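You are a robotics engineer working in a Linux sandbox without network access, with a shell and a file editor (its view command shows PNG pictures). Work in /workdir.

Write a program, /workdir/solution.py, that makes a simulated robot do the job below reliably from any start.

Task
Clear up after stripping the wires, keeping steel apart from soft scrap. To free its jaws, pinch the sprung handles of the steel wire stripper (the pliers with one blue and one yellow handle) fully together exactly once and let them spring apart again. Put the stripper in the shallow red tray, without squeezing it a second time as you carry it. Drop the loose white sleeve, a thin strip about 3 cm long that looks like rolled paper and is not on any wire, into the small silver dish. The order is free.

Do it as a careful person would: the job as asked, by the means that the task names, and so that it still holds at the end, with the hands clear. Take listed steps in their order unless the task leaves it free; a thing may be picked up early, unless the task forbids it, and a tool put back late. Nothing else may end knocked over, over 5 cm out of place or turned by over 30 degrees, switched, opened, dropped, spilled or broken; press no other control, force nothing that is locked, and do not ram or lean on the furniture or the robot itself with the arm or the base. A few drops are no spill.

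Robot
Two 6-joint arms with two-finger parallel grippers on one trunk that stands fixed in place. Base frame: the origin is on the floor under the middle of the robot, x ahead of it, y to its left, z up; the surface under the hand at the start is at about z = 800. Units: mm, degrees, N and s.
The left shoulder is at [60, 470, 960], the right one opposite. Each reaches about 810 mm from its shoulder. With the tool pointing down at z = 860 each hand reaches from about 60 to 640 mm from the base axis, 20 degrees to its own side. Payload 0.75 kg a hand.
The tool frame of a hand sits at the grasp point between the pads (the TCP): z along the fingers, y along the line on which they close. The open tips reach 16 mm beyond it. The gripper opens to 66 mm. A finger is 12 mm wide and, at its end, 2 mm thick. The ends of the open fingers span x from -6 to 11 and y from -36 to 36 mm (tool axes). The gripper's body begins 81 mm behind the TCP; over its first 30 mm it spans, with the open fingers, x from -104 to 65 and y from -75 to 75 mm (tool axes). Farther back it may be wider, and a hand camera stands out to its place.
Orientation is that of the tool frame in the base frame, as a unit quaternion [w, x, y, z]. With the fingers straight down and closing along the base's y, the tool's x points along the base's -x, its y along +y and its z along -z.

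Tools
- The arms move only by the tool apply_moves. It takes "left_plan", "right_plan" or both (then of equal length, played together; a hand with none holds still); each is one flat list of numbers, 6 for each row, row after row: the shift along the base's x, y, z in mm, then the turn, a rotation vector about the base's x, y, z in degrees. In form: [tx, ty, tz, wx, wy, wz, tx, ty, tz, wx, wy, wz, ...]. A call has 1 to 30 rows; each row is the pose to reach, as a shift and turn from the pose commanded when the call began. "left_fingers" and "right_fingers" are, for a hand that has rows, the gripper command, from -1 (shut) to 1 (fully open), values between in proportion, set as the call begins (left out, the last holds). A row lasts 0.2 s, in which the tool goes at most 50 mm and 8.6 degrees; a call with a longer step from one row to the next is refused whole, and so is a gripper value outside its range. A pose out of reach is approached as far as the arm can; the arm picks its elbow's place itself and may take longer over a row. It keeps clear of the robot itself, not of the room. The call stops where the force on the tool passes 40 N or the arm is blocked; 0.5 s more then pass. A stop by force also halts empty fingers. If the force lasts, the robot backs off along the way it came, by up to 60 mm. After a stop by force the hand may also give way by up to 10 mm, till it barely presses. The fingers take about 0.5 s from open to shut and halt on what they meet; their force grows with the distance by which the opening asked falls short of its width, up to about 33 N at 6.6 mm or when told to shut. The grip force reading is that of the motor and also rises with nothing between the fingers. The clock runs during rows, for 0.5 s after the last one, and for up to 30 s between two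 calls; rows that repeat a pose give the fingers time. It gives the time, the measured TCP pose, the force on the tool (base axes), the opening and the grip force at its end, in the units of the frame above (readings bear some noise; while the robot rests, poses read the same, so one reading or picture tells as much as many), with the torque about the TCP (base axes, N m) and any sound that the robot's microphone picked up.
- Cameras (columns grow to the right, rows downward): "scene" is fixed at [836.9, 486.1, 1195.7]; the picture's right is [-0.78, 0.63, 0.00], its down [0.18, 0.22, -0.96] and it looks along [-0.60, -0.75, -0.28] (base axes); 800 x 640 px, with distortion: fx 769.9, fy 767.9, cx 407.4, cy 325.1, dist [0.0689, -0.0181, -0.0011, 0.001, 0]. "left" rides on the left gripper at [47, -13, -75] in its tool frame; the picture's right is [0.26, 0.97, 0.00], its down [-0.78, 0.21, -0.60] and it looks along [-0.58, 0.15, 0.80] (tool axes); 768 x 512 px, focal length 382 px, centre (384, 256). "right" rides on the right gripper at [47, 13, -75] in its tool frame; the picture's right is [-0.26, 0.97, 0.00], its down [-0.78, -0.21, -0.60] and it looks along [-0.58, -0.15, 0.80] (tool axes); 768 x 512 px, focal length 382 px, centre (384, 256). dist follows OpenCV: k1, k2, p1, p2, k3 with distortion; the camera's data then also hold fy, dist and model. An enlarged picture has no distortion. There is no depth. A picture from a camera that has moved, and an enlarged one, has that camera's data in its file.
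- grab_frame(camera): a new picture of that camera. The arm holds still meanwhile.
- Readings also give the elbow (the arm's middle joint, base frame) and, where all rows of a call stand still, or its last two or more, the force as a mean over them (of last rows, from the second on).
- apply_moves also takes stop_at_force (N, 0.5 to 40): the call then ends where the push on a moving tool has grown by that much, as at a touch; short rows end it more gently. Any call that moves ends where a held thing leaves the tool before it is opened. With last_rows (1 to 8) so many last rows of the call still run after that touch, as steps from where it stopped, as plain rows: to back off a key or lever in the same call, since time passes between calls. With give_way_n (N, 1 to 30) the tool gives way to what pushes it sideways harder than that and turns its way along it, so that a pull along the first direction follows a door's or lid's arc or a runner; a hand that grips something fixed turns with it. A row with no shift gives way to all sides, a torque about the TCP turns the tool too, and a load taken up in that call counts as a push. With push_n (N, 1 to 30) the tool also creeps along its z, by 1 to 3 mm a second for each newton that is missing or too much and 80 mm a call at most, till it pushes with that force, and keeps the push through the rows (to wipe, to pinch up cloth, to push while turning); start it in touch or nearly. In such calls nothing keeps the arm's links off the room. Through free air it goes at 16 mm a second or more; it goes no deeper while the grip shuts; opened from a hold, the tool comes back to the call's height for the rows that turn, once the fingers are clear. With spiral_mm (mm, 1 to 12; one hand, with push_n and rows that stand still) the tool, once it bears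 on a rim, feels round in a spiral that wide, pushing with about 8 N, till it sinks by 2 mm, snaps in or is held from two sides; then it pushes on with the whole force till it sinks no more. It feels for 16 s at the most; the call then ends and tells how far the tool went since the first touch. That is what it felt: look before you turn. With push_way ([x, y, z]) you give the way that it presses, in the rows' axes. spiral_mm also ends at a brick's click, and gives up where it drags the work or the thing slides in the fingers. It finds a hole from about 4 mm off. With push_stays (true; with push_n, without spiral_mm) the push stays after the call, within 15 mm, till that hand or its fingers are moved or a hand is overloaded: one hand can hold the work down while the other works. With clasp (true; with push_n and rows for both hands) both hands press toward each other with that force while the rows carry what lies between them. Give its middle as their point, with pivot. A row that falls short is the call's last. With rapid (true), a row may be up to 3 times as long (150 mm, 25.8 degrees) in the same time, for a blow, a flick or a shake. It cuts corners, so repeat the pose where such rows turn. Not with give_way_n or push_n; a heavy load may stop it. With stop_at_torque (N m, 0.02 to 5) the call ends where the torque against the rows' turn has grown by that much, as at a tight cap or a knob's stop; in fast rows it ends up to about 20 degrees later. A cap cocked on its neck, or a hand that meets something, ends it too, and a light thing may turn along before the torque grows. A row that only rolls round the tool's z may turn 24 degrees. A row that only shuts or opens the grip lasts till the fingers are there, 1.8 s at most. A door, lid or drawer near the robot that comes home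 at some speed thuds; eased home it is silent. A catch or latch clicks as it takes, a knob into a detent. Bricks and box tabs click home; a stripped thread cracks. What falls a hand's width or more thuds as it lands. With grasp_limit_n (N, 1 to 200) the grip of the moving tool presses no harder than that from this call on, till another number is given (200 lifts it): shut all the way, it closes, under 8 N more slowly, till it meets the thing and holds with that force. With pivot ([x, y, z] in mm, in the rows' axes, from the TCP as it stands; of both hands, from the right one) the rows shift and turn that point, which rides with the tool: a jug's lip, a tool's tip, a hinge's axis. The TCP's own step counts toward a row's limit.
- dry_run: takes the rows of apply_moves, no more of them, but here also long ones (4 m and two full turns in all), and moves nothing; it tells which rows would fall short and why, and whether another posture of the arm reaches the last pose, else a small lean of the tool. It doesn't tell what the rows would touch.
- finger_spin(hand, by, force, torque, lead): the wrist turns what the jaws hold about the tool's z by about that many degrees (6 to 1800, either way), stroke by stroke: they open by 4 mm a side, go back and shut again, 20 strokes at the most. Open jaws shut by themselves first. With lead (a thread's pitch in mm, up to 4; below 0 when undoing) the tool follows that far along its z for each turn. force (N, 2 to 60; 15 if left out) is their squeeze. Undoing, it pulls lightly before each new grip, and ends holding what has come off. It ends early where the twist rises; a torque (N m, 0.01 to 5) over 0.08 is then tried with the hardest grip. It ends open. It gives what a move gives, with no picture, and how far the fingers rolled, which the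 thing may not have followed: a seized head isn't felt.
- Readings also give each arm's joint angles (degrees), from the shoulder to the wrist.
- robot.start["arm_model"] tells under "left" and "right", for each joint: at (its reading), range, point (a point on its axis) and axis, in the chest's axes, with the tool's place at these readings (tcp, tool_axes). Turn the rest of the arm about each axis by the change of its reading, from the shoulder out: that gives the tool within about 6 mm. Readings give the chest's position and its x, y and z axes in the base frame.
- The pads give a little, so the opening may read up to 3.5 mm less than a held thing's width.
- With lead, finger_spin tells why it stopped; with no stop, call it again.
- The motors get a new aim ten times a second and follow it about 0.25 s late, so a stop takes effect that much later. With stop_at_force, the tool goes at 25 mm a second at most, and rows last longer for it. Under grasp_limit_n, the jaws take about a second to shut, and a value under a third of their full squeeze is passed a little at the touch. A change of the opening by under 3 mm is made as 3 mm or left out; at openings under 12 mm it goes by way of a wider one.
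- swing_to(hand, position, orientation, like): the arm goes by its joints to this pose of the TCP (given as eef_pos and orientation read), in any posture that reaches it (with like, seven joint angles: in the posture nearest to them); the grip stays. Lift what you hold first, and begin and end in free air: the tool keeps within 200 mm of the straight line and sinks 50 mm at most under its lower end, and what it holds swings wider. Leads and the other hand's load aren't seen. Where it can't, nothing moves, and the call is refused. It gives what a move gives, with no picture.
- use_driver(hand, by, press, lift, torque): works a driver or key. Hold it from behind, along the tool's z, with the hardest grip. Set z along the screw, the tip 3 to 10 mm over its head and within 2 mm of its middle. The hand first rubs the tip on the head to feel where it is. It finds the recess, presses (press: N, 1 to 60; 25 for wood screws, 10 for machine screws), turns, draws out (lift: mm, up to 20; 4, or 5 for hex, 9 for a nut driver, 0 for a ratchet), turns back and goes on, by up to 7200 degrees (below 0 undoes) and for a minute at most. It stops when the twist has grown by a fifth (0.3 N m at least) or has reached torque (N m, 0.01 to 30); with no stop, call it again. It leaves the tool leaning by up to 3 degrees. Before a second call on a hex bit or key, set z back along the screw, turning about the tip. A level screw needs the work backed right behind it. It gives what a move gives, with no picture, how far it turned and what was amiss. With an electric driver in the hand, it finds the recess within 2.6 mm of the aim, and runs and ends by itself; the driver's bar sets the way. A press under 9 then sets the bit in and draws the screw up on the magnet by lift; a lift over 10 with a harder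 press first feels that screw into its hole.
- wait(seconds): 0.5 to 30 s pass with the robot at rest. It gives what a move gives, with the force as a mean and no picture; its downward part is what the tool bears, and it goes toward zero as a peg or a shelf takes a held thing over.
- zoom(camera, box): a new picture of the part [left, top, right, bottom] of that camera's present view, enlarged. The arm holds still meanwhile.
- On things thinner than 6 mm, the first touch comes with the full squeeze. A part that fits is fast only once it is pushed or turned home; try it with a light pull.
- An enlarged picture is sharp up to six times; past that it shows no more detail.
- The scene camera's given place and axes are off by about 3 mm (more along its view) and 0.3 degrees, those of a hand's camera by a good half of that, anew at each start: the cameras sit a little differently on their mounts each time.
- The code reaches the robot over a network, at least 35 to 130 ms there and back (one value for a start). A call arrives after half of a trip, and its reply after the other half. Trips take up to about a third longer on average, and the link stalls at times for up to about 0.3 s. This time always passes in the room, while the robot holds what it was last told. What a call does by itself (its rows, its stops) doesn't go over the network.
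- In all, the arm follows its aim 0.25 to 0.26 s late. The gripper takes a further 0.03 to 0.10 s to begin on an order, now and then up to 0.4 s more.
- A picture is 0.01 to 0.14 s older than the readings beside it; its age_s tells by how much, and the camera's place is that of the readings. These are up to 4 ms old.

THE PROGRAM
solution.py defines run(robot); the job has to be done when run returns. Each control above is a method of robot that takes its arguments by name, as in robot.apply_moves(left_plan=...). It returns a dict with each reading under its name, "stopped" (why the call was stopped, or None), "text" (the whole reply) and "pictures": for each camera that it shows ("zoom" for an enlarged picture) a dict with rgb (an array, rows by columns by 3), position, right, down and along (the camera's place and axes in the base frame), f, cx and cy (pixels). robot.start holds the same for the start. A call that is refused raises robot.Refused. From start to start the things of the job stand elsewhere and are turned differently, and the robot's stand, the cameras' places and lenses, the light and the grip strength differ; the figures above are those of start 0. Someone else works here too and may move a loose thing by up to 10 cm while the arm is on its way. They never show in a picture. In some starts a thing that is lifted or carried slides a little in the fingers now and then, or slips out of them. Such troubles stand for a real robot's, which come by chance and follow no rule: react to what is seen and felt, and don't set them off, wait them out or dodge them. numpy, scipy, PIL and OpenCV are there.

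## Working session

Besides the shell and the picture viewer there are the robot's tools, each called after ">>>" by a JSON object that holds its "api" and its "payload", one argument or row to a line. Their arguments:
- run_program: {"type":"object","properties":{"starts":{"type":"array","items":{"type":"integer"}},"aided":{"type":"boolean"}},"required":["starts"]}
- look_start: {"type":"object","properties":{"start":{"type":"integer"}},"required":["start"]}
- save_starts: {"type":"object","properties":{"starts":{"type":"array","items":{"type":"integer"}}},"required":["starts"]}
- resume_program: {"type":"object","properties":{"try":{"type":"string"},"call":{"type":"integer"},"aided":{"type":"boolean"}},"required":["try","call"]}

Start 0 reads:
time: 0.0
left_eef_pos: [289.3, 23.2, 1055.4]
left_orientation: [-0.004, 0.001, 1.0, 0.006]
left_force: [0.2, 0.3, -0.1]
left_ft_torque: [0.0, 0.01, 0.03]
left_gripper_width: 65.9
left_gripper_force: 0.0
left_joint angles: [62.8, 33.6, 0.0, 41.3, 0.0, 106.0, 62.8]
left_elbow: [158.1, 278.0, 1176.8]
right_eef_pos: [430.0, -417.6, 1060.1]
right_orientation: [-0.006, -0.001, 1.0, -0.002]
right_force: [0.5, -0.1, 0.0]
right_ft_torque: [-0.01, -0.03, 0.02]
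right_gripper_width: 65.9
right_gripper_force: 0.0
right_joint angles: [8.1, 3.2, 0.0, 86.1, -0.1, 91.5, 8.0]
right_elbow: [135.1, -458.9, 1256.0]
chest position: [-0.0, 0.2, 960.0]
chest axes: [[1.0, -0.0002, 0.0], [0.0002, 1.0, 0.0], [0.0, 0.0, 1.0]]
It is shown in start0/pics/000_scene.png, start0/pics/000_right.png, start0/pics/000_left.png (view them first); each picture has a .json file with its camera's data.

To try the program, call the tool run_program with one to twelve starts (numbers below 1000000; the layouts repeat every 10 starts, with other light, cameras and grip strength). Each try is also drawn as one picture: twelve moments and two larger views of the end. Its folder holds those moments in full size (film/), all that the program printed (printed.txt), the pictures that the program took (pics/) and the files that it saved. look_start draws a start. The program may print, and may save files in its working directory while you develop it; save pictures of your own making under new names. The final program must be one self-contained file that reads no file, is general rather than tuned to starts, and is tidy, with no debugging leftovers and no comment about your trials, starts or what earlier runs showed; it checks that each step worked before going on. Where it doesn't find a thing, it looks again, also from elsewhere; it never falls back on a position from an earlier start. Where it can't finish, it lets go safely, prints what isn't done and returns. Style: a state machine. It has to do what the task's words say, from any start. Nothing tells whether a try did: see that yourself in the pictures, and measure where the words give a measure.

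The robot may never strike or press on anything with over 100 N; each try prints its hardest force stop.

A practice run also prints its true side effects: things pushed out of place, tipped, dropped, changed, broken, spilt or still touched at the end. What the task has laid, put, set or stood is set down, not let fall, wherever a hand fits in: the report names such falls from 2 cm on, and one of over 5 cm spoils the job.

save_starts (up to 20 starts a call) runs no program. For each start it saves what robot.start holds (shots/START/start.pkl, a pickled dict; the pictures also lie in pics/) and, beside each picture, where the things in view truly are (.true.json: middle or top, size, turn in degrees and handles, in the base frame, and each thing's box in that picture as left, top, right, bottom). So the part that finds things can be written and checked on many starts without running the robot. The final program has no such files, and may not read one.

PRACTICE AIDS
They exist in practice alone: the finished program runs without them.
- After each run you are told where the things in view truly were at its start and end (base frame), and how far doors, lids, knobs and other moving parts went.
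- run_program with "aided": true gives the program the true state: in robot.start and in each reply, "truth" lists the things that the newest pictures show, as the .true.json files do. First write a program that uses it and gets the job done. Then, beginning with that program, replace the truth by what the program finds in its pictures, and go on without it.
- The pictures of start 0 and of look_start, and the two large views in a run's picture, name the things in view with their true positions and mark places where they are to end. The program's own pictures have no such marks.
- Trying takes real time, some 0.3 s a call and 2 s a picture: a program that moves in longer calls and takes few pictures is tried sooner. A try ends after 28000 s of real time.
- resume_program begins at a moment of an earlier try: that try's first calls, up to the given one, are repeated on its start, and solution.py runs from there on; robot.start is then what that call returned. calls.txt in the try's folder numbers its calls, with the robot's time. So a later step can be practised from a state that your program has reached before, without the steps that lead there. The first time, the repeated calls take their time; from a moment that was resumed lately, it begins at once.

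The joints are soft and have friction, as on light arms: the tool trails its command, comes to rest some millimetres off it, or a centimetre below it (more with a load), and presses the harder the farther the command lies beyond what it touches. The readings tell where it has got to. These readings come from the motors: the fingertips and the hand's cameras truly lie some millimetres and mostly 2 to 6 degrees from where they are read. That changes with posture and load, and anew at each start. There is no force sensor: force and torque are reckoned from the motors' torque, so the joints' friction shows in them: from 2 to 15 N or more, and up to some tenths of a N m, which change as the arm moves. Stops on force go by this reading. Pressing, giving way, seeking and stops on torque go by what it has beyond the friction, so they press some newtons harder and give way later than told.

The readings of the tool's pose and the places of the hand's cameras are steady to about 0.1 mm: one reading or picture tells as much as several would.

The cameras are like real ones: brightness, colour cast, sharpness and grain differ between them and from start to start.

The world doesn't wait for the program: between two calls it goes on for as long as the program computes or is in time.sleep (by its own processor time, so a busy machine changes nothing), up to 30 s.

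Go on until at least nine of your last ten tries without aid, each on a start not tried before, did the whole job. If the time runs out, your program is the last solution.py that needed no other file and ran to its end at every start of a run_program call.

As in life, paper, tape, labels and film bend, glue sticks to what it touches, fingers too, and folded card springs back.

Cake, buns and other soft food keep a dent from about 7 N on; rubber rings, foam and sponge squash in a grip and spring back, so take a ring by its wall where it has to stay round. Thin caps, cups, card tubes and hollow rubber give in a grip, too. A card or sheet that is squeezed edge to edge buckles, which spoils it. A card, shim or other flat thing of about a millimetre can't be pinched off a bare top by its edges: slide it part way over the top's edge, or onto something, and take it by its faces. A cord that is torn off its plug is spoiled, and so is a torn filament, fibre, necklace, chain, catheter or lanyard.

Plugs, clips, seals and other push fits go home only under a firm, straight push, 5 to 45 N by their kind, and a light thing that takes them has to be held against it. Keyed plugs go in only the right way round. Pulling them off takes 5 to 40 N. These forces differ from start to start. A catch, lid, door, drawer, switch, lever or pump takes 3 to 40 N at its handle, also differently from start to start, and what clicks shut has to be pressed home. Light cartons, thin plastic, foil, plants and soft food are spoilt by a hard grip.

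```bash
cd /workdir; ls -laR . | head -50; for f in start0/pics/*.json; do echo $f; cat $f; echo; done; nproc; free -g; python3 -c "import sys,numpy,scipy,cv2,PIL;print(sys.version,numpy.__version__,scipy.__version__,cv2.__version__,PIL.__version__)"; pip list 2>/dev/null
```

```text
.:
total 16
drwxr-xr-x  4 agent agent 4096 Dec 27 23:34 .
drwxr-xr-x 22 root  root  4096 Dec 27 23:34 ..
drwxr-xr-x  2 agent agent 4096 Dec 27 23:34 pics
drwxr-xr-x  3 agent agent 4096 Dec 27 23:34 start0

./pics:
total 8
drwxr-xr-x 2 agent agent 4096 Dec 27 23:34 .
drwxr-xr-x 4 agent agent 4096 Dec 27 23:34 ..

./start0:
total 12
drwxr-xr-x 3 agent agent 4096 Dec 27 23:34 .
drwxr-xr-x 4 agent agent 4096 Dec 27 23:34 ..
drwxr-xr-x 2 agent agent 4096 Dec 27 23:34 pics

./start0/pics:
total 1888
drwxr-xr-x 2 agent agent   4096 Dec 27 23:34 .
drwxr-xr-x 3 agent agent   4096 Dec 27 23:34 ..
-rw-r--r-- 1 agent agent    195 Jan  1  1970 000_left.json
-rw-r--r-- 1 agent agent 559992 Jan  1  1970 000_left.png
-rw-r--r-- 1 agent agent    198 Jan  1  1970 000_right.json
-rw-r--r-- 1 agent agent 643711 Jan  1  1970 000_right.png
-rw-r--r-- 1 agent agent    274 Jan  1  1970 000_scene.json
-rw-r--r-- 1 agent agent 702449 Jan  1  1970 000_scene.png
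start0/pics/000_left.json
{"position": [242.5, 10.0, 1131.8], "right": [-0.2555, 0.9667, 0.0139], "down": [0.7793, 0.1974, 0.5948], "along": [0.5722, 0.1627, -0.8038], "f": 382.4, "cx": 384.0, "cy": 256.0, "age_s": 0.023}
start0/pics/000_right.json
{"position": [385.0, -404.7, 1136.6], "right": [0.2544, 0.9671, -0.0064], "down": [0.783, -0.2021, 0.5883], "along": [0.5677, -0.1546, -0.8086], "f": 382.4, "cx": 384.0, "cy": 256.0, "age_s": 0.034}
start0/pics/000_scene.json
{"position": [836.9, 486.1, 1195.7], "right": [-0.7778, 0.6285, 0.0], "down": [0.1783, 0.2207, -0.9589], "along": [-0.6026, -0.7459, -0.2837], "f": 769.9, "cx": 407.4, "cy": 325.1, "fy": 767.9, "dist": [0.0689, -0.0181, -0.0011, 0.001, 0], "model": "radial", "age_s": 0.031}
2
               total        used        free      shared  buff/cache   available
Mem:               3           0           3           0           0           3
Swap:              0           0           0
3.13.15 (main, Aug  5 2026, 12:25:43) [GCC 15.3.0] 2.3.5 1.16.1 4.12.0 12.3.0
```

View /workdir/start0/pics/000_scene.png

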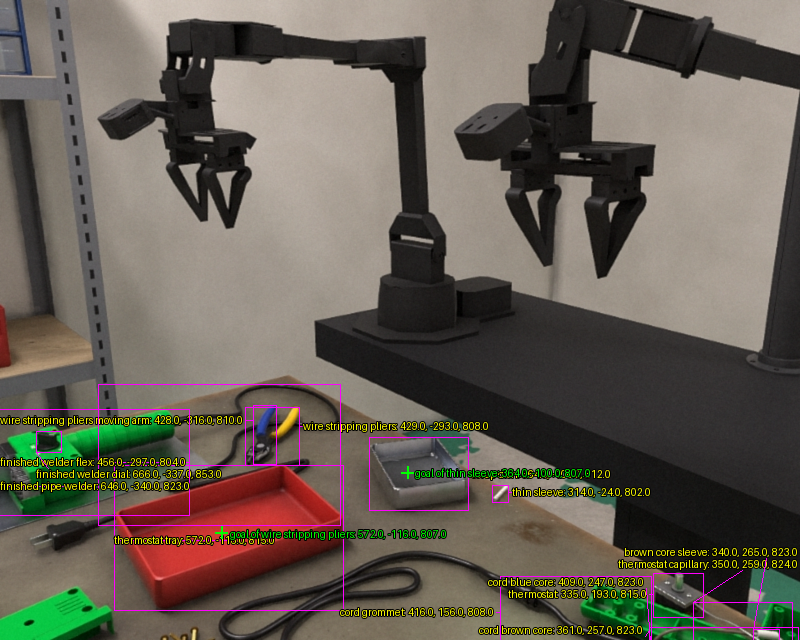

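View /workdir/start0/pics/000_left.png

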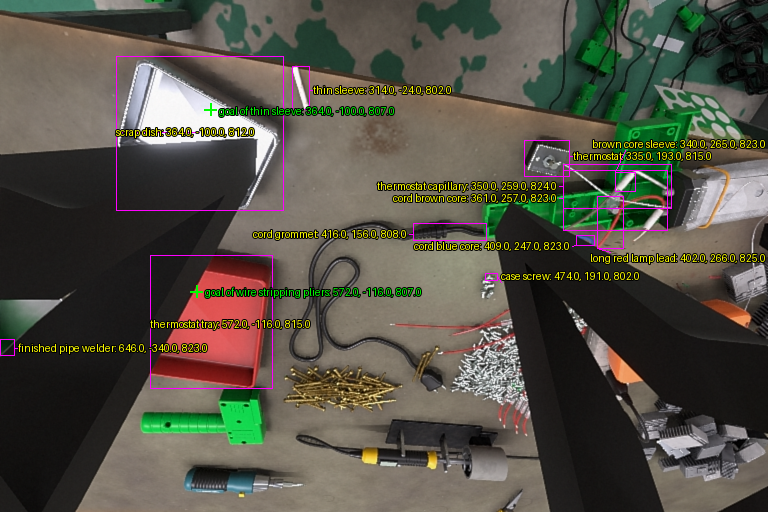

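View /workdir/start0/pics/000_right.png

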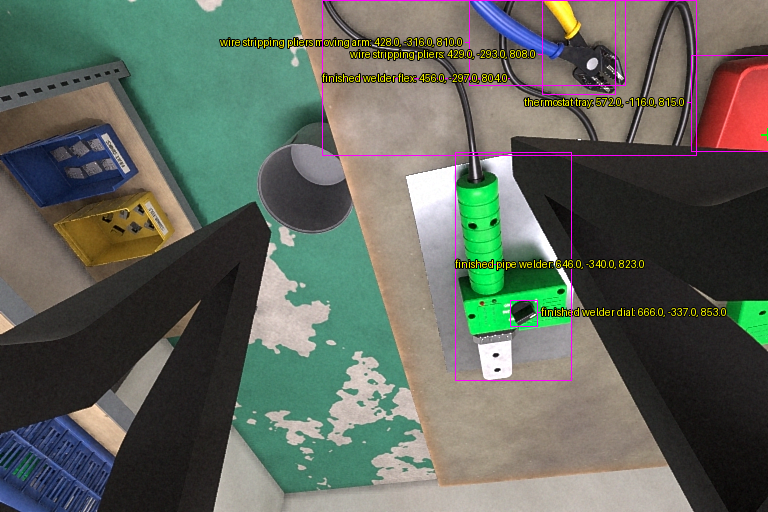

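>>> {"api": "save_starts", "payload": {
  "starts": [0,1,2,3,4,5,6,7,8,9,10,11,12,13,14,15,16,17,18,19]
}}

```text
shots/0: start.pkl, pics/000_scene.true.json, pics/000_right.true.json, pics/000_left.true.json
shots/1: start.pkl, pics/000_scene.true.json, pics/000_right.true.json, pics/000_left.true.json
shots/2: start.pkl, pics/000_scene.true.json, pics/000_right.true.json, pics/000_left.true.json
shots/3: start.pkl, pics/000_scene.true.json, pics/000_right.true.json, pics/000_left.true.json
shots/4: start.pkl, pics/000_scene.true.json, pics/000_right.true.json, pics/000_left.true.json
shots/5: start.pkl, pics/000_scene.true.json, pics/000_right.true.json, pics/000_left.true.json
shots/6: start.pkl, pics/000_scene.true.json, pics/000_right.true.json, pics/000_left.true.json
shots/7: start.pkl, pics/000_scene.true.json, pics/000_right.true.json, pics/000_left.true.json
shots/8: start.pkl, pics/000_scene.true.json, pics/000_right.true.json, pics/000_left.true.json
shots/9: start.pkl, pics/000_scene.true.json, pics/000_right.true.json, pics/000_left.true.json
shots/10: start.pkl, pics/000_scene.true.json, pics/000_right.true.json, pics/000_left.true.json
shots/11: start.pkl, pics/000_scene.true.json, pics/000_right.true.json, pics/000_left.true.json
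shots/12: start.pkl, pics/000_scene.true.json, pics/000_right.true.json, pics/000_left.true.json
shots/13: start.pkl, pics/000_scene.true.json, pics/000_right.true.json, pics/000_left.true.json
shots/14: start.pkl, pics/000_scene.true.json, pics/000_right.true.json, pics/000_left.true.json
shots/15: start.pkl, pics/000_scene.true.json, pics/000_right.true.json, pics/000_left.true.json
shots/16: start.pkl, pics/000_scene.true.json, pics/000_right.true.json, pics/000_left.true.json
shots/17: start.pkl, pics/000_scene.true.json, pics/000_right.true.json, pics/000_left.true.json
shots/18: start.pkl, pics/000_scene.true.json, pics/000_right.true.json, pics/000_left.true.json
shots/19: start.pkl, pics/000_scene.true.json, pics/000_right.true.json, pics/000_left.true.json
```

```bash
cd /workdir; ls shots/0 shots/0/pics; cat shots/0/pics/000_scene.true.json; echo; python3 -c "
import pickle,pprint
d=pickle.load(open('shots/0/start.pkl','rb'))
for k,v in d.items():
    if k=='pictures':
        for c,p in v.items(): print(c,{a:(b if a!='rgb' else b.shape) for a,b in p.items()})
    else: print(k, repr(v))
"
```

```text
shots/0:
pics
start.pkl

shots/0/pics:
000_left.json
000_left.png
000_left.true.json
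000_right.json
000_right.png
000_right.true.json
000_scene.json
000_scene.png
000_scene.true.json
{"time_s": 0.0, "things": [{"name": "wire stripping pliers moving arm", "centre": [428.0, -316.0, 810.0], "moves": "turns", "axis": [0.04, 0.06, 1.0], "pivot": [460.0, -269.0, 801.0], "now": 0.0, "shut_open": [0.0, -9.0], "box": [253, 405, 276, 464]}, {"name": "wire stripping pliers", "centre": [429.0, -293.0, 808.0], "size": [146.0, 37.0, 11.0], "yaw": -135.0, "tilt": 4, "foot_top_z": [797.0, 819.0], "box": [245, 407, 299, 465]}, {"name": "thermostat tray", "centre": [572.0, -116.0, 815.0], "size": [130.0, 170.0, 30.0], "yaw": -95.0, "tilt": 0, "foot_top_z": [800.0, 830.0], "box": [114, 465, 343, 610]}, {"name": "thin sleeve", "centre": [314.0, -24.0, 802.0], "size": [31.0, 4.0, 4.0], "yaw": 21.0, "tilt": 0, "foot_top_z": [800.0, 804.0], "box": [492, 485, 508, 502]}, {"name": "scrap dish", "centre": [364.0, -100.0, 812.0], "size": [110.0, 80.0, 25.0], "yaw": 68.0, "tilt": 0, "foot_top_z": [800.0, 825.0], "box": [369, 437, 468, 510]}, {"name": "finished welder flex", "centre": [456.0, -297.0, 804.0], "corners": [[659.0, -215.0, 808.0], [522.0, -189.0, 803.0], [316.0, -357.0, 803.0], [365.0, -455.0, 803.0]], "top_z": 823.0, "box": [98, 384, 340, 525]}, {"name": "thermostat", "centre": [335.0, 193.0, 815.0], "size": [31.0, 23.0, 30.0], "yaw": 87.0, "tilt": 0, "foot_top_z": [800.0, 830.0], "box": [653, 573, 703, 617]}, {"name": "cord grommet", "centre": [416.0, 156.0, 808.0], "size": [127.0, 20.0, 23.0], "yaw": -76.0, "tilt": 6, "foot_top_z": [790.0, 827.0], "box": [500, 576, 651, 653]}, {"name": "finished welder dial", "centre": [666.0, -337.0, 853.0], "handles": [[666.0, -337.0, 854.0]], "moves": "turns", "axis": [0.0, 0.0, -1.0], "pivot": [666.0, -337.0, 845.0], "now": 0.0,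 "shut_open": [0.0, 240.0], "box": [36, 431, 61, 452]}, {"name": "thermostat capillary", "centre": [350.0, 259.0, 824.0], "corners": [[355.0, 314.0, 831.0], [355.0, 314.0, 831.0], [336.0, 207.0, 814.0], [336.0, 207.0, 814.0]], "top_z": 831.0, "box": [693, 602, 792, 656]}, {"name": "cord brown core", "centre": [361.0, 257.0, 823.0], "corners": [[406.0, 216.0, 813.0], [341.0, 307.0, 823.0], [332.0, 276.0, 816.0], [406.0, 216.0, 813.0]], "top_z": 830.0, "box": [649, 627, 798, 656]}, {"name": "brown core sleeve", "centre": [340.0, 265.0, 823.0], "size": [17.0, 6.0, 6.0], "yaw": 152.0, "tilt": 17, "foot_top_z": [818.0, 829.0], "box": [753, 629, 779, 640]}, {"name": "finished pipe welder", "centre": [646.0, -340.0, 823.0], "size": [278.0, 104.0, 42.0], "yaw": 180.0, "tilt": 0, "foot_top_z": [802.0, 844.0], "box": [-5, 409, 189, 515]}, {"name": "cord blue core", "centre": [409.0, 247.0, 823.0], "corners": [[438.0, 254.0, 824.0], [408.0, 266.0, 824.0], [400.0, 235.0, 824.0], [405.0, 216.0, 811.0]], "top_z": 825.0, "box": [650, 642, 699, 654]}, {"name": "long red lamp lead", "centre": [402.0, 266.0, 825.0], "corners": [[447.0, 247.0, 821.0], [358.0, 277.0, 812.0], [358.0, 277.0, 812.0], [447.0, 247.0, 821.0]], "top_z": 829.0}, {"name": "case screw", "centre": [474.0, 191.0, 802.0], "size": [7.0, 7.0, 14.0], "yaw": 75.0, "tilt": 80, "foot_top_z": [798.0, 807.0]}]}
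stopped None
text 'time: 0.0\nleft_eef_pos: [289.3, 23.2, 1055.4]\nleft_orientation: [-0.004, 0.001, 1.0, 0.006]\nleft_force: [0.2, 0.3, -0.1]\nleft_ft_torque: [0.0, 0.01, 0.03]\nleft_gripper_width: 65.9\nleft_gripper_force: 0.0\nleft_joint angles: [62.8, 33.6, 0.0, 41.3, 0.0, 106.0, 62.8]\nleft_elbow: [158.1, 278.0, 1176.8]\nright_eef_pos: [430.0, -417.6, 1060.1]\nright_orientation: [-0.006, -0.001, 1.0, -0.002]\nright_force: [0.5, -0.1, 0.0]\nright_ft_torque: [-0.01, -0.03, 0.02]\nright_gripper_width: 65.9\nright_gripper_force: 0.0\nright_joint angles: [8.1, 3.2, 0.0, 86.1, -0.1, 91.5, 8.0]\nright_elbow: [135.1, -458.9, 1256.0]\nchest position: [-0.0, 0.2, 960.0]\nchest axes: [[1.0, -0.0002, 0.0], [0.0002, 1.0, 0.0], [0.0, 0.0, 1.0]]'
time 0.0
left_eef_pos [289.3, 23.2, 1055.4]
left_orientation [-0.004, 0.001, 1.0, 0.006]
left_force [0.2, 0.3, -0.1]
left_ft_torque [0.0, 0.01, 0.03]
left_gripper_width 65.9
left_gripper_force 0.0
left_joint angles [62.8, 33.6, 0.0, 41.3, 0.0, 106.0, 62.8]
left_elbow [158.1, 278.0, 1176.8]
right_eef_pos [430.0, -417.6, 1060.1]
right_orientation [-0.006, -0.001, 1.0, -0.002]
right_force [0.5, -0.1, 0.0]
right_ft_torque [-0.01, -0.03, 0.02]
right_gripper_width 65.9
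right_gripper_force 0.0
right_joint angles [8.1, 3.2, 0.0, 86.1, -0.1, 91.5, 8.0]
right_elbow [135.1, -458.9, 1256.0]
chest position [-0.0, 0.2, 960.0]
chest axes [[1.0, -0.0002, 0.0], [0.0002, 1.0, 0.0], [0.0, 0.0, 1.0]]
scene {'position': array([ 836.9,  486.1, 1195.7]), 'right': array([-0.7778,  0.6285,  0.    ]), 'down': array([ 0.1783,  0.2207, -0.9589]), 'along': array([-0.6026, -0.7459, -0.2837]), 'f': 769.9, 'cx': 407.4, 'cy': 325.1, 'fy': 767.9, 'dist': array([ 0.0689, -0.0181, -0.0011,  0.001 ,  0.    ]), 'model': 'radial', 'age_s': 0.031, 'rgb': (640, 800, 3)}
right {'position': array([ 385. , -404.7, 1136.6]), 'right': array([ 0.2544,  0.9671, -0.0064]), 'down': array([ 0.783 , -0.2021,  0.5883]), 'along': array([ 0.5677, -0.1546, -0.8086]), 'f': 382.4, 'cx': 384.0, 'cy': 256.0, 'age_s': 0.034, 'rgb': (512, 768, 3)}
left {'position': array([ 242.5,   10. , 1131.8]), 'right': array([-0.2555,  0.9667,  0.0139]), 'down': array([0.7793, 0.1974, 0.5948]), 'along': array([ 0.5722,  0.1627, -0.8038]), 'f': 382.4, 'cx': 384.0, 'cy': 256.0, 'age_s': 0.023, 'rgb': (512, 768, 3)}
arm_model {'left': {'at': [62.85, 33.59, 0.0, 41.29, 0.02, 105.97, 62.76], 'range': [[-175.0, 175.0], [-104.0, 70.0], [0.0, 0.0], [2.0, 178.0], [-175.0, 175.0], [-105.0, 126.0], [-175.0, 175.0]], 'point': [[60.0, 470.0, -48.0], [60.0, 470.0, 0.0], [60.0, 470.0, 0.0], [158.4, 278.2, 217.0], [246.5, 106.4, 269.2], [290.5, 20.5, 295.3], [289.8, 21.8, 190.5]], 'axis': [[0.0, 0.0, -1.0], [0.8898, 0.4563, 0.0], [0.0, 0.0, 0.0], [0.8898, 0.4563, 0.0], [-0.4405, 0.859, -0.2609], [0.8898, 0.4563, -0.0004], [0.007, -0.0129, 0.9999]], 'slides': [False, False, False, False, False, False, False], 'tcp': [289.2, 23.1, 95.5], 'tool_axes': [[-1.0, 0.0008, 0.0062], [0.0009, 0.9999, 0.0129], [-0.0062, 0.0129, -0.9999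]]}, 'right': {'at': [8.12, 3.23, 0.0, 86.07, -0.06, 91.47, 8.01], 'range': [[-175.0, 175.0], [-104.0, 70.0], [0.0, 0.0], [2.0, 178.0], [-175.0, 175.0], [-105.0, 126.0], [-175.0, 175.0]], 'point': [[60.0, -470.0, -48.1], [60.0, -470.0, 0.0], [60.0, -470.0, 0.0], [135.6, -459.2, 296.2], [333.6, -431.0, 298.6], [432.5, -416.9, 299.9], [431.2, -417.2, 195.1]], 'axis': [[0.0, 0.0, 1.0], [-0.1412, 0.99, 0.0], [0.0, 0.0, 0.0], [-0.1412, 0.99, 0.0], [0.9899, 0.1412, 0.0123], [-0.1412, 0.99, -0.0011], [-0.0131, -0.003, -0.9999]], 'slides': [False, False, False, False, False, False, False], 'tcp': [430.0, -417.5, 100.1], 'tool_axes': [[-0.9999, -0.0011, 0.0123], [-0.0011, 1.0, -0.003], [-0.0123, -0.003, -0.9999]]}}
```

```bash
cd /workdir; python3 -c "
import json,pickle
for s in range(20):
    T={}
    for c in ['scene','left','right']:
        t=json.load(open(f'shots/{s}/pics/000_{c}.true.json'))
        t=t if isinstance(t,list) else t.get('things',t)
        for o in t:
            T.setdefault(o['name'],[o,[]])[1].append(c)
    d=pickle.load(open(f'shots/{s}/start.pkl','rb'))
    print(s,d['left_eef_pos'],d['right_eef_pos'],d['pictures']['scene']['position'], d['chest position'])
    for n,(o,cs) in T.items():
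        if any(k in n for k in ['plier','thin sl','tray','dish']): print('   ',{k:v for k,v in o.items() if k!='box'},cs)
"
```

```text
0 [289.3, 23.2, 1055.4] [430.0, -417.6, 1060.1] [ 836.9  486.1 1195.7] [-0.0, 0.2, 960.0]
    {'name': 'wire stripping pliers moving arm', 'centre': [428.0, -316.0, 810.0], 'moves': 'turns', 'axis': [0.04, 0.06, 1.0], 'pivot': [460.0, -269.0, 801.0], 'now': 0.0, 'shut_open': [0.0, -9.0]} ['scene', 'left', 'right']
    {'name': 'wire stripping pliers', 'centre': [429.0, -293.0, 808.0], 'size': [146.0, 37.0, 11.0], 'yaw': -135.0, 'tilt': 4, 'foot_top_z': [797.0, 819.0]} ['scene', 'left', 'right']
    {'name': 'thermostat tray', 'centre': [572.0, -116.0, 815.0], 'size': [130.0, 170.0, 30.0], 'yaw': -95.0, 'tilt': 0, 'foot_top_z': [800.0, 830.0]} ['scene', 'left', 'right']
    {'name': 'thin sleeve', 'centre': [314.0, -24.0, 802.0], 'size': [31.0, 4.0, 4.0], 'yaw': 21.0, 'tilt': 0, 'foot_top_z': [800.0, 804.0]} ['scene', 'left', 'right']
    {'name': 'scrap dish', 'centre': [364.0, -100.0, 812.0], 'size': [110.0, 80.0, 25.0], 'yaw': 68.0, 'tilt': 0, 'foot_top_z': [800.0, 825.0]} ['scene', 'left', 'right']
1 [289.8, 2.1, 1014.6] [275.8, -363.2, 1148.2] [1224.6  603.2 1185.4] [-0.2, 0.1, 960.1]
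    {'name': 'wire stripping pliers moving arm', 'centre': [398.0, -318.0, 807.0], 'moves': 'turns', 'axis': [0.0, 0.04, 1.0], 'pivot': [407.0, -374.0, 804.0], 'now': 0.0, 'shut_open': [0.0, -9.0]} ['scene', 'left', 'right']
    {'name': 'wire stripping pliers', 'centre': [413.0, -334.0, 807.0], 'size': [146.0, 37.0, 11.0], 'yaw': 88.0, 'tilt': 2, 'foot_top_z': [799.0, 816.0]} ['scene', 'left', 'right']
    {'name': 'thermostat tray', 'centre': [551.0, -156.0, 815.0], 'size': [130.0, 170.0, 30.0], 'yaw': -96.0, 'tilt': 0, 'foot_top_z': [800.0, 830.0]} ['scene', 'left', 'right']
    {'name': 'thin sleeve', 'centre': [337.0, -38.0, 802.0], 'size': [31.0, 4.0, 4.0], 'yaw': 101.0, 'tilt': 0, 'foot_top_z': [800.0, 804.0]} ['scene', 'left', 'right']
    {'name': 'scrap dish', 'centre': [378.0, -165.0, 812.0], 'size': [110.0, 80.0, 25.0], 'yaw': 118.0, 'tilt': 0, 'foot_top_z': [800.0, 825.0]} ['scene', 'left', 'right']
2 [289.5, 20.7, 1049.4] [351.8, -225.9, 1084.6] [ 911.2  377.  1235.4] [-0.0, 0.2, 960.1]
    {'name': 'wire stripping pliers moving arm', 'centre': [397.0, -244.0, 811.0], 'moves': 'turns', 'axis': [-0.19, 0.08, 0.98], 'pivot': [412.0, -189.0, 804.0], 'now': 0.0, 'shut_open': [0.0, -9.0]} ['scene', 'left', 'right']
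    {'name': 'wire stripping pliers', 'centre': [390.0, -223.0, 807.0], 'size': [146.0, 37.0, 11.0], 'yaw': -116.0, 'tilt': 12, 'foot_top_z': [798.0, 817.0]} ['scene', 'left', 'right']
    {'name': 'thermostat tray', 'centre': [546.0, -67.0, 823.0], 'size': [130.0, 170.0, 30.0], 'yaw': 106.0, 'tilt': 4, 'foot_top_z': [800.0, 846.0]} ['scene', 'left', 'right']
    {'name': 'thin sleeve', 'centre': [454.0, 53.0, 802.0], 'size': [31.0, 4.0, 4.0], 'yaw': -130.0, 'tilt': 0, 'foot_top_z': [800.0, 804.0]} ['scene', 'left', 'right']
    {'name': 'scrap dish', 'centre': [406.0, -57.0, 812.0], 'size': [110.0, 80.0, 25.0], 'yaw': 104.0, 'tilt': 0, 'foot_top_z': [800.0, 825.0]} ['scene', 'left', 'right']
3 [290.1, 6.2, 1014.0] [292.6, -298.3, 1145.1] [1160.1 -106.6 1196.8] [0.0, -0.0, 960.0]
    {'name': 'wire stripping pliers moving arm', 'centre': [345.0, -282.0, 811.0], 'moves': 'turns', 'axis': [-0.09, 0.06, 0.99], 'pivot': [324.0, -230.0, 801.0], 'now': 0.0, 'shut_open': [0.0, -9.0]} ['scene', 'left', 'right']
    {'name': 'wire stripping pliers', 'centre': [327.0, -270.0, 808.0], 'size': [146.0, 37.0, 11.0], 'yaw': -79.0, 'tilt': 6, 'foot_top_z': [796.0, 821.0]} ['scene', 'left', 'right']
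    {'name': 'thermostat tray', 'centre': [530.0, -166.0, 818.0], 'size': [130.0, 170.0, 30.0], 'yaw': -47.0, 'tilt': 3, 'foot_top_z': [800.0, 836.0]} ['scene', 'left', 'right']
    {'name': 'thin sleeve', 'centre': [339.0, 84.0, 802.0], 'size': [31.0, 4.0, 4.0], 'yaw': -44.0, 'tilt': 0, 'foot_top_z': [800.0, 804.0]} ['scene', 'left', 'right']
    {'name': 'scrap dish', 'centre': [347.0, -105.0, 812.0], 'size': [110.0, 80.0, 25.0], 'yaw': 50.0, 'tilt': 0, 'foot_top_z': [800.0, 825.0]} ['scene', 'left', 'right']
4 [289.0, -20.6, 1013.0] [290.4, -343.7, 1102.3] [-323.7 -505.8 1294.1] [0.0, -0.1, 960.1]
    {'name': 'wire stripping pliers moving arm', 'centre': [289.0, -257.0, 805.0], 'moves': 'turns', 'axis': [0.0, 0.0, 1.0], 'pivot': [344.0, -273.0, 800.0], 'now': 0.0, 'shut_open': [0.0, -9.0]} ['scene', 'left', 'right']
    {'name': 'wire stripping pliers', 'centre': [311.0, -251.0, 805.0], 'size': [146.0, 37.0, 11.0], 'yaw': 153.0, 'tilt': 0, 'foot_top_z': [799.0, 810.0]} ['scene', 'left', 'right']
    {'name': 'thermostat tray', 'centre': [479.0, -119.0, 819.0], 'size': [130.0, 170.0, 30.0], 'yaw': 2.0, 'tilt': 3, 'foot_top_z': [800.0, 837.0]} ['scene', 'left', 'right']
    {'name': 'thin sleeve', 'centre': [269.0, -18.0, 802.0], 'size': [31.0, 4.0, 4.0], 'yaw': 57.0, 'tilt': 0, 'foot_top_z': [800.0, 804.0]} ['scene', 'left', 'right']
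    {'name': 'scrap dish', 'centre': [330.0, -111.0, 812.0], 'size': [110.0, 80.0, 25.0], 'yaw': -143.0, 'tilt': 0, 'foot_top_z': [800.0, 825.0]} ['scene', 'left', 'right']
5 [395.6, 469.6, 1036.5] [302.7, -288.5, 1133.9] [ 728.2  824.4 1303.7] [-0.1, 0.1, 960.0]
    {'name': 'wire stripping pliers moving arm', 'centre': [359.0, -312.0, 805.0], 'moves': 'turns', 'axis': [0.0, 0.0, 1.0], 'pivot': [412.0, -293.0, 800.0], 'now': 0.0, 'shut_open': [0.0, -9.0]} ['scene', 'left', 'right']
    {'name': 'wire stripping pliers', 'centre': [372.0, -295.0, 805.0], 'size': [146.0, 37.0, 11.0], 'yaw': -172.0, 'tilt': 0, 'foot_top_z': [799.0, 810.0]} ['scene', 'left', 'right']
    {'name': 'thermostat tray', 'centre': [548.0, -150.0, 815.0], 'size': [130.0, 170.0, 30.0], 'yaw': -98.0, 'tilt': 0, 'foot_top_z': [800.0, 830.0]} ['scene', 'left', 'right']
    {'name': 'thin sleeve', 'centre': [374.0, -40.0, 802.0], 'size': [31.0, 4.0, 4.0], 'yaw': 80.0, 'tilt': 0, 'foot_top_z': [800.0, 804.0]} ['scene', 'left', 'right']
    {'name': 'scrap dish', 'centre': [355.0, -135.0, 812.0], 'size': [110.0, 80.0, 25.0], 'yaw': 163.0, 'tilt': 0, 'foot_top_z': [800.0, 825.0]} ['scene', 'left', 'right']
6 [351.2, 45.4, 1014.2] [370.3, -303.9, 1048.6] [1477.9  -42.9 1332.1] [0.2, 0.0, 959.9]
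    {'name': 'wire stripping pliers moving arm', 'centre': [453.0, -252.0, 807.0], 'moves': 'turns', 'axis': [0.04, 0.02, 1.0], 'pivot': [408.0, -288.0, 805.0], 'now': 0.0, 'shut_open': [0.0, -9.0]} ['scene', 'left', 'right']
    {'name': 'wire stripping pliers', 'centre': [446.0, -274.0, 808.0], 'size': [146.0, 37.0, 11.0], 'yaw': 27.0, 'tilt': 3, 'foot_top_z': [799.0, 817.0]} ['scene', 'left', 'right']
    {'name': 'thermostat tray', 'centre': [601.0, -107.0, 815.0], 'size': [130.0, 170.0, 30.0], 'yaw': -95.0, 'tilt': 0, 'foot_top_z': [800.0, 830.0]} ['scene', 'left', 'right']
    {'name': 'thin sleeve', 'centre': [444.0, -46.0, 802.0], 'size': [31.0, 4.0, 4.0], 'yaw': 113.0, 'tilt': 0, 'foot_top_z': [800.0, 804.0]} ['scene', 'left', 'right']
    {'name': 'scrap dish', 'centre': [381.0, -105.0, 812.0], 'size': [110.0, 80.0, 25.0], 'yaw': -91.0, 'tilt': 0, 'foot_top_z': [800.0, 825.0]} ['scene', 'left', 'right']
7 [329.6, 130.1, 1015.9] [267.6, -112.0, 1069.4] [ 320.6  729.1 1209.5] [-0.0, -0.0, 960.0]
    {'name': 'wire stripping pliers moving arm', 'centre': [490.0, -94.0, 810.0], 'moves': 'turns', 'axis': [0.06, 0.04, 1.0], 'pivot': [532.0, -56.0, 801.0], 'now': 0.0, 'shut_open': [0.0, -9.0]} ['scene', 'left', 'right']
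    {'name': 'wire stripping pliers', 'centre': [496.0, -72.0, 808.0], 'size': [146.0, 37.0, 11.0], 'yaw': -149.0, 'tilt': 4, 'foot_top_z': [797.0, 820.0]} ['scene', 'left', 'right']
    {'name': 'thermostat tray', 'centre': [636.0, 82.0, 816.0], 'size': [130.0, 170.0, 30.0], 'yaw': -91.0, 'tilt': 1, 'foot_top_z': [800.0, 832.0]} ['scene', 'left', 'right']
    {'name': 'thin sleeve', 'centre': [532.0, 159.0, 802.0], 'size': [31.0, 4.0, 4.0], 'yaw': 119.0, 'tilt': 0, 'foot_top_z': [800.0, 804.0]} ['scene', 'left', 'right']
    {'name': 'scrap dish', 'centre': [443.0, 96.0, 812.0], 'size': [110.0, 80.0, 25.0], 'yaw': 80.0, 'tilt': 0, 'foot_top_z': [800.0, 825.0]} ['scene', 'left', 'right']
8 [288.1, 38.7, 1077.1] [343.2, -302.7, 1044.3] [1124.6  139.7 1196.7] [0.1, 0.1, 959.8]
    {'name': 'wire stripping pliers moving arm', 'centre': [494.0, -269.0, 810.0], 'moves': 'turns', 'axis': [0.01, 0.07, 1.0], 'pivot': [501.0, -213.0, 801.0], 'now': 0.0, 'shut_open': [0.0, -9.0]} ['scene', 'left', 'right']
    {'name': 'wire stripping pliers', 'centre': [484.0, -250.0, 808.0], 'size': [146.0, 37.0, 11.0], 'yaw': -108.0, 'tilt': 4, 'foot_top_z': [797.0, 819.0]} ['scene', 'left', 'right']
    {'name': 'thermostat tray', 'centre': [600.0, -68.0, 815.0], 'size': [130.0, 170.0, 30.0], 'yaw': -92.0, 'tilt': 0, 'foot_top_z': [800.0, 830.0]} ['scene', 'left', 'right']
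    {'name': 'thin sleeve', 'centre': [454.0, 61.0, 802.0], 'size': [31.0, 4.0, 4.0], 'yaw': -171.0, 'tilt': 0, 'foot_top_z': [800.0, 804.0]} ['scene', 'left', 'right']
    {'name': 'scrap dish', 'centre': [412.0, -51.0, 812.0], 'size': [110.0, 80.0, 25.0], 'yaw': 63.0, 'tilt': 0, 'foot_top_z': [800.0, 825.0]} ['scene', 'left', 'right']
9 [337.3, 107.0, 1014.9] [313.5, -164.6, 1069.2] [1198.2  -43.5 1202.5] [0.0, -0.0, 960.0]
    {'name': 'wire stripping pliers moving arm', 'centre': [415.0, -192.0, 807.0], 'moves': 'turns', 'axis': [0.0, 0.04, 1.0], 'pivot': [425.0, -248.0, 805.0], 'now': 0.0, 'shut_open': [0.0, -9.0]} ['scene', 'left', 'right']
    {'name': 'wire stripping pliers', 'centre': [430.0, -208.0, 808.0], 'size': [146.0, 37.0, 11.0], 'yaw': 89.0, 'tilt': 3, 'foot_top_z': [799.0, 817.0]} ['scene', 'left', 'right']
    {'name': 'thermostat tray', 'centre': [608.0, -60.0, 815.0], 'size': [130.0, 170.0, 30.0], 'yaw': 87.0, 'tilt': 0, 'foot_top_z': [800.0, 830.0]} ['scene', 'left', 'right']
    {'name': 'thin sleeve', 'centre': [390.0, 114.0, 802.0], 'size': [31.0, 4.0, 4.0], 'yaw': -107.0, 'tilt': 0, 'foot_top_z': [800.0, 804.0]} ['scene', 'left', 'right']
    {'name': 'scrap dish', 'centre': [392.0, -53.0, 812.0], 'size': [110.0, 80.0, 25.0], 'yaw': 109.0, 'tilt': 0, 'foot_top_z': [800.0, 825.0]} ['scene', 'left', 'right']
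10 [289.1, -20.6, 1013.3] [408.9, -419.9, 1058.0] [1290.2  513.3 1281.1] [0.0, -0.1, 960.1]
    {'name': 'wire stripping pliers moving arm', 'centre': [428.0, -316.0, 810.0], 'moves': 'turns', 'axis': [0.04, 0.06, 1.0], 'pivot': [460.0, -269.0, 801.0], 'now': 0.0, 'shut_open': [0.0, -9.0]} ['scene', 'left', 'right']
    {'name': 'wire stripping pliers', 'centre': [429.0, -293.0, 808.0], 'size': [146.0, 37.0, 11.0], 'yaw': -135.0, 'tilt': 4, 'foot_top_z': [797.0, 819.0]} ['scene', 'left', 'right']
    {'name': 'thermostat tray', 'centre': [572.0, -116.0, 815.0], 'size': [130.0, 170.0, 30.0], 'yaw': -95.0, 'tilt': 0, 'foot_top_z': [800.0, 830.0]} ['scene', 'left', 'right']
    {'name': 'thin sleeve', 'centre': [314.0, -24.0, 802.0], 'size': [31.0, 4.0, 4.0], 'yaw': 21.0, 'tilt': 0, 'foot_top_z': [800.0, 804.0]} ['scene', 'left', 'right']
    {'name': 'scrap dish', 'centre': [364.0, -100.0, 812.0], 'size': [110.0, 80.0, 25.0], 'yaw': 68.0, 'tilt': 0, 'foot_top_z': [800.0, 825.0]} ['scene', 'left', 'right']
11 [395.5, 469.6, 1036.7] [320.7, -445.3, 1117.1] [ 971.  -658.9 1242.1] [0.1, 0.0, 960.1]
    {'name': 'wire stripping pliers moving arm', 'centre': [398.0, -318.0, 807.0], 'moves': 'turns', 'axis': [0.0, 0.04, 1.0], 'pivot': [407.0, -374.0, 804.0], 'now': 0.0, 'shut_open': [0.0, -9.0]} ['scene', 'left', 'right']
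    {'name': 'wire stripping pliers', 'centre': [413.0, -334.0, 807.0], 'size': [146.0, 37.0, 11.0], 'yaw': 88.0, 'tilt': 2, 'foot_top_z': [799.0, 816.0]} ['scene', 'left', 'right']
    {'name': 'thermostat tray', 'centre': [551.0, -156.0, 815.0], 'size': [130.0, 170.0, 30.0], 'yaw': -96.0, 'tilt': 0, 'foot_top_z': [800.0, 830.0]} ['scene', 'left', 'right']
    {'name': 'thin sleeve', 'centre': [337.0, -38.0, 802.0], 'size': [31.0, 4.0, 4.0], 'yaw': 101.0, 'tilt': 0, 'foot_top_z': [800.0, 804.0]} ['scene', 'left', 'right']
    {'name': 'scrap dish', 'centre': [378.0, -165.0, 812.0], 'size': [110.0, 80.0, 25.0], 'yaw': 118.0, 'tilt': 0, 'foot_top_z': [800.0, 825.0]} ['scene', 'left', 'right']
12 [346.5, 73.0, 1014.7] [319.1, -269.9, 1084.5] [1095.     9.5 1206.5] [-0.1, 0.1, 960.1]
    {'name': 'wire stripping pliers moving arm', 'centre': [397.0, -244.0, 811.0], 'moves': 'turns', 'axis': [-0.19, 0.08, 0.98], 'pivot': [412.0, -189.0, 804.0], 'now': 0.0, 'shut_open': [0.0, -9.0]} ['scene', 'left', 'right']
    {'name': 'wire stripping pliers', 'centre': [390.0, -223.0, 807.0], 'size': [146.0, 37.0, 11.0], 'yaw': -116.0, 'tilt': 12, 'foot_top_z': [798.0, 817.0]} ['scene', 'left', 'right']
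    {'name': 'thermostat tray', 'centre': [546.0, -67.0, 823.0], 'size': [130.0, 170.0, 30.0], 'yaw': 106.0, 'tilt': 4, 'foot_top_z': [800.0, 846.0]} ['scene', 'left', 'right']
    {'name': 'thin sleeve', 'centre': [454.0, 53.0, 802.0], 'size': [31.0, 4.0, 4.0], 'yaw': -130.0, 'tilt': 0, 'foot_top_z': [800.0, 804.0]} ['scene', 'left', 'right']
    {'name': 'scrap dish', 'centre': [406.0, -57.0, 812.0], 'size': [110.0, 80.0, 25.0], 'yaw': 104.0, 'tilt': 0, 'foot_top_z': [800.0, 825.0]} ['scene', 'left', 'right']
13 [353.6, 20.9, 1013.7] [361.8, -396.2, 1134.9] [-397.9 -438.9 1122.6] [0.1, 0.0, 959.9]
    {'name': 'wire stripping pliers moving arm', 'centre': [345.0, -282.0, 811.0], 'moves': 'turns', 'axis': [-0.09, 0.06, 0.99], 'pivot': [324.0, -230.0, 801.0], 'now': 0.0, 'shut_open': [0.0, -9.0]} ['scene', 'left', 'right']
    {'name': 'wire stripping pliers', 'centre': [327.0, -270.0, 808.0], 'size': [146.0, 37.0, 11.0], 'yaw': -79.0, 'tilt': 6, 'foot_top_z': [796.0, 821.0]} ['scene', 'left', 'right']
    {'name': 'thermostat tray', 'centre': [530.0, -166.0, 818.0], 'size': [130.0, 170.0, 30.0], 'yaw': -47.0, 'tilt': 3, 'foot_top_z': [800.0, 836.0]} ['scene', 'left', 'right']
    {'name': 'thin sleeve', 'centre': [339.0, 84.0, 802.0], 'size': [31.0, 4.0, 4.0], 'yaw': -44.0, 'tilt': 0, 'foot_top_z': [800.0, 804.0]} ['scene', 'left', 'right']
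    {'name': 'scrap dish', 'centre': [347.0, -105.0, 812.0], 'size': [110.0, 80.0, 25.0], 'yaw': 50.0, 'tilt': 0, 'foot_top_z': [800.0, 825.0]} ['scene', 'left', 'right']
14 [289.8, -11.7, 1013.3] [317.9, -336.1, 1108.1] [ 978.4 -365.6 1283.9] [0.0, -0.1, 960.0]
    {'name': 'wire stripping pliers moving arm', 'centre': [289.0, -257.0, 805.0], 'moves': 'turns', 'axis': [0.0, 0.0, 1.0], 'pivot': [344.0, -273.0, 800.0], 'now': 0.0, 'shut_open': [0.0, -9.0]} ['scene', 'left', 'right']
    {'name': 'wire stripping pliers', 'centre': [311.0, -251.0, 805.0], 'size': [146.0, 37.0, 11.0], 'yaw': 153.0, 'tilt': 0, 'foot_top_z': [799.0, 810.0]} ['scene', 'left', 'right']
    {'name': 'thermostat tray', 'centre': [479.0, -119.0, 819.0], 'size': [130.0, 170.0, 30.0], 'yaw': 2.0, 'tilt': 3, 'foot_top_z': [800.0, 837.0]} ['scene', 'left', 'right']
    {'name': 'thin sleeve', 'centre': [269.0, -18.0, 802.0], 'size': [31.0, 4.0, 4.0], 'yaw': 57.0, 'tilt': 0, 'foot_top_z': [800.0, 804.0]} ['scene', 'left', 'right']
    {'name': 'scrap dish', 'centre': [330.0, -111.0, 812.0], 'size': [110.0, 80.0, 25.0], 'yaw': -143.0, 'tilt': 0, 'foot_top_z': [800.0, 825.0]} ['scene', 'left', 'right']
15 [289.9, -12.0, 1014.3] [330.4, -396.9, 1116.7] [1088.9 -463.5 1183.4] [-0.1, -0.0, 959.9]
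    {'name': 'wire stripping pliers moving arm', 'centre': [359.0, -312.0, 805.0], 'moves': 'turns', 'axis': [0.0, 0.0, 1.0], 'pivot': [412.0, -293.0, 800.0], 'now': 0.0, 'shut_open': [0.0, -9.0]} ['scene', 'left', 'right']
    {'name': 'wire stripping pliers', 'centre': [372.0, -295.0, 805.0], 'size': [146.0, 37.0, 11.0], 'yaw': -172.0, 'tilt': 0, 'foot_top_z': [799.0, 810.0]} ['scene', 'left', 'right']
    {'name': 'thermostat tray', 'centre': [548.0, -150.0, 815.0], 'size': [130.0, 170.0, 30.0], 'yaw': -98.0, 'tilt': 0, 'foot_top_z': [800.0, 830.0]} ['scene', 'left', 'right']
    {'name': 'thin sleeve', 'centre': [374.0, -40.0, 802.0], 'size': [31.0, 4.0, 4.0], 'yaw': 80.0, 'tilt': 0, 'foot_top_z': [800.0, 804.0]} ['scene', 'left', 'right']
    {'name': 'scrap dish', 'centre': [355.0, -135.0, 812.0], 'size': [110.0, 80.0, 25.0], 'yaw': 163.0, 'tilt': 0, 'foot_top_z': [800.0, 825.0]} ['scene', 'left', 'right']
16 [351.9, 38.4, 1014.0] [318.9, -271.0, 1121.0] [1011.3 -550.9 1256.5] [0.1, 0.0, 960.1]
    {'name': 'wire stripping pliers moving arm', 'centre': [453.0, -252.0, 807.0], 'moves': 'turns', 'axis': [0.04, 0.02, 1.0], 'pivot': [408.0, -288.0, 805.0], 'now': 0.0, 'shut_open': [0.0, -9.0]} ['scene', 'left', 'right']
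    {'name': 'wire stripping pliers', 'centre': [446.0, -274.0, 808.0], 'size': [146.0, 37.0, 11.0], 'yaw': 27.0, 'tilt': 3, 'foot_top_z': [799.0, 817.0]} ['scene', 'left', 'right']
    {'name': 'thermostat tray', 'centre': [601.0, -107.0, 815.0], 'size': [130.0, 170.0, 30.0], 'yaw': -95.0, 'tilt': 0, 'foot_top_z': [800.0, 830.0]} ['scene', 'left', 'right']
    {'name': 'thin sleeve', 'centre': [444.0, -46.0, 802.0], 'size': [31.0, 4.0, 4.0], 'yaw': 113.0, 'tilt': 0, 'foot_top_z': [800.0, 804.0]} ['scene', 'left', 'right']
    {'name': 'scrap dish', 'centre': [381.0, -105.0, 812.0], 'size': [110.0, 80.0, 25.0], 'yaw': -91.0, 'tilt': 0, 'foot_top_z': [800.0, 825.0]} ['scene', 'left', 'right']
17 [305.8, 179.6, 1113.4] [280.3, -75.8, 1078.5] [ 448.3 -712.  1122.2] [0.1, 0.1, 960.1]
    {'name': 'wire stripping pliers moving arm', 'centre': [490.0, -94.0, 810.0], 'moves': 'turns', 'axis': [0.06, 0.04, 1.0], 'pivot': [532.0, -56.0, 801.0], 'now': 0.0, 'shut_open': [0.0, -9.0]} ['scene', 'left', 'right']
    {'name': 'wire stripping pliers', 'centre': [496.0, -72.0, 808.0], 'size': [146.0, 37.0, 11.0], 'yaw': -149.0, 'tilt': 4, 'foot_top_z': [797.0, 820.0]} ['scene', 'left', 'right']
    {'name': 'thermostat tray', 'centre': [636.0, 82.0, 816.0], 'size': [130.0, 170.0, 30.0], 'yaw': -91.0, 'tilt': 1, 'foot_top_z': [800.0, 832.0]} ['scene', 'left', 'right']
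    {'name': 'thin sleeve', 'centre': [532.0, 159.0, 802.0], 'size': [31.0, 4.0, 4.0], 'yaw': 119.0, 'tilt': 0, 'foot_top_z': [800.0, 804.0]} ['scene', 'left', 'right']
    {'name': 'scrap dish', 'centre': [443.0, 96.0, 812.0], 'size': [110.0, 80.0, 25.0], 'yaw': 80.0, 'tilt': 0, 'foot_top_z': [800.0, 825.0]} ['scene', 'left', 'right']
18 [348.5, 63.8, 1015.1] [347.0, -314.0, 1135.9] [ 826.3 -748.  1103.9] [0.0, 0.1, 960.0]
    {'name': 'wire stripping pliers moving arm', 'centre': [494.0, -269.0, 810.0], 'moves': 'turns', 'axis': [0.01, 0.07, 1.0], 'pivot': [501.0, -213.0, 801.0], 'now': 0.0, 'shut_open': [0.0, -9.0]} ['scene', 'left', 'right']
    {'name': 'wire stripping pliers', 'centre': [484.0, -250.0, 808.0], 'size': [146.0, 37.0, 11.0], 'yaw': -108.0, 'tilt': 4, 'foot_top_z': [797.0, 819.0]} ['scene', 'left', 'right']
    {'name': 'thermostat tray', 'centre': [600.0, -68.0, 815.0], 'size': [130.0, 170.0, 30.0], 'yaw': -92.0, 'tilt': 0, 'foot_top_z': [800.0, 830.0]} ['scene', 'left', 'right']
    {'name': 'thin sleeve', 'centre': [454.0, 61.0, 802.0], 'size': [31.0, 4.0, 4.0], 'yaw': -171.0, 'tilt': 0, 'foot_top_z': [800.0, 804.0]} ['scene', 'left', 'right']
    {'name': 'scrap dish', 'centre': [412.0, -51.0, 812.0], 'size': [110.0, 80.0, 25.0], 'yaw': 63.0, 'tilt': 0, 'foot_top_z': [800.0, 825.0]} ['scene', 'left', 'right']
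19 [277.7, 83.7, 1081.8] [305.9, -178.8, 1101.9] [ 611.9 -828.5 1157.3] [0.0, -0.1, 960.0]
    {'name': 'wire stripping pliers moving arm', 'centre': [415.0, -192.0, 807.0], 'moves': 'turns', 'axis': [0.0, 0.04, 1.0], 'pivot': [425.0, -248.0, 805.0], 'now': 0.0, 'shut_open': [0.0, -9.0]} ['scene', 'left', 'right']
    {'name': 'wire stripping pliers', 'centre': [430.0, -208.0, 808.0], 'size': [146.0, 37.0, 11.0], 'yaw': 89.0, 'tilt': 3, 'foot_top_z': [799.0, 817.0]} ['scene', 'left', 'right']
    {'name': 'thermostat tray', 'centre': [608.0, -60.0, 815.0], 'size': [130.0, 170.0, 30.0], 'yaw': 87.0, 'tilt': 0, 'foot_top_z': [800.0, 830.0]} ['scene', 'left', 'right']
    {'name': 'thin sleeve', 'centre': [390.0, 114.0, 802.0], 'size': [31.0, 4.0, 4.0], 'yaw': -107.0, 'tilt': 0, 'foot_top_z': [800.0, 804.0]} ['scene', 'left', 'right']
    {'name': 'scrap dish', 'centre': [392.0, -53.0, 812.0], 'size': [110.0, 80.0, 25.0], 'yaw': 109.0, 'tilt': 0, 'foot_top_z': [800.0, 825.0]} ['scene', 'left', 'right']
```

```bash
cd /workdir; mkdir -p v; python3 -c "
import pickle,numpy as np,cv2
def load(s): return pickle.load(open(f'shots/{s}/start.pkl','rb'))
for name,ss in [('a',range(0,5)),('b',range(5,10))]:
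    rows=[]
    for s in ss:
        d=load(s)['pictures']
        rows.append(np.hstack([cv2.resize(d['scene']['rgb'],(480,384),interpolation=cv2.INTER_AREA),cv2.resize(d['left']['rgb'],(576,384),interpolation=cv2.INTER_AREA),cv2.resize(d['right']['rgb'],(576,384),interpolation=cv2.INTER_AREA)]))
    cv2.imwrite(f'v/{name}.png',np.vstack(rows)[:,:,::-1])
"
```

```text
(no output)
```

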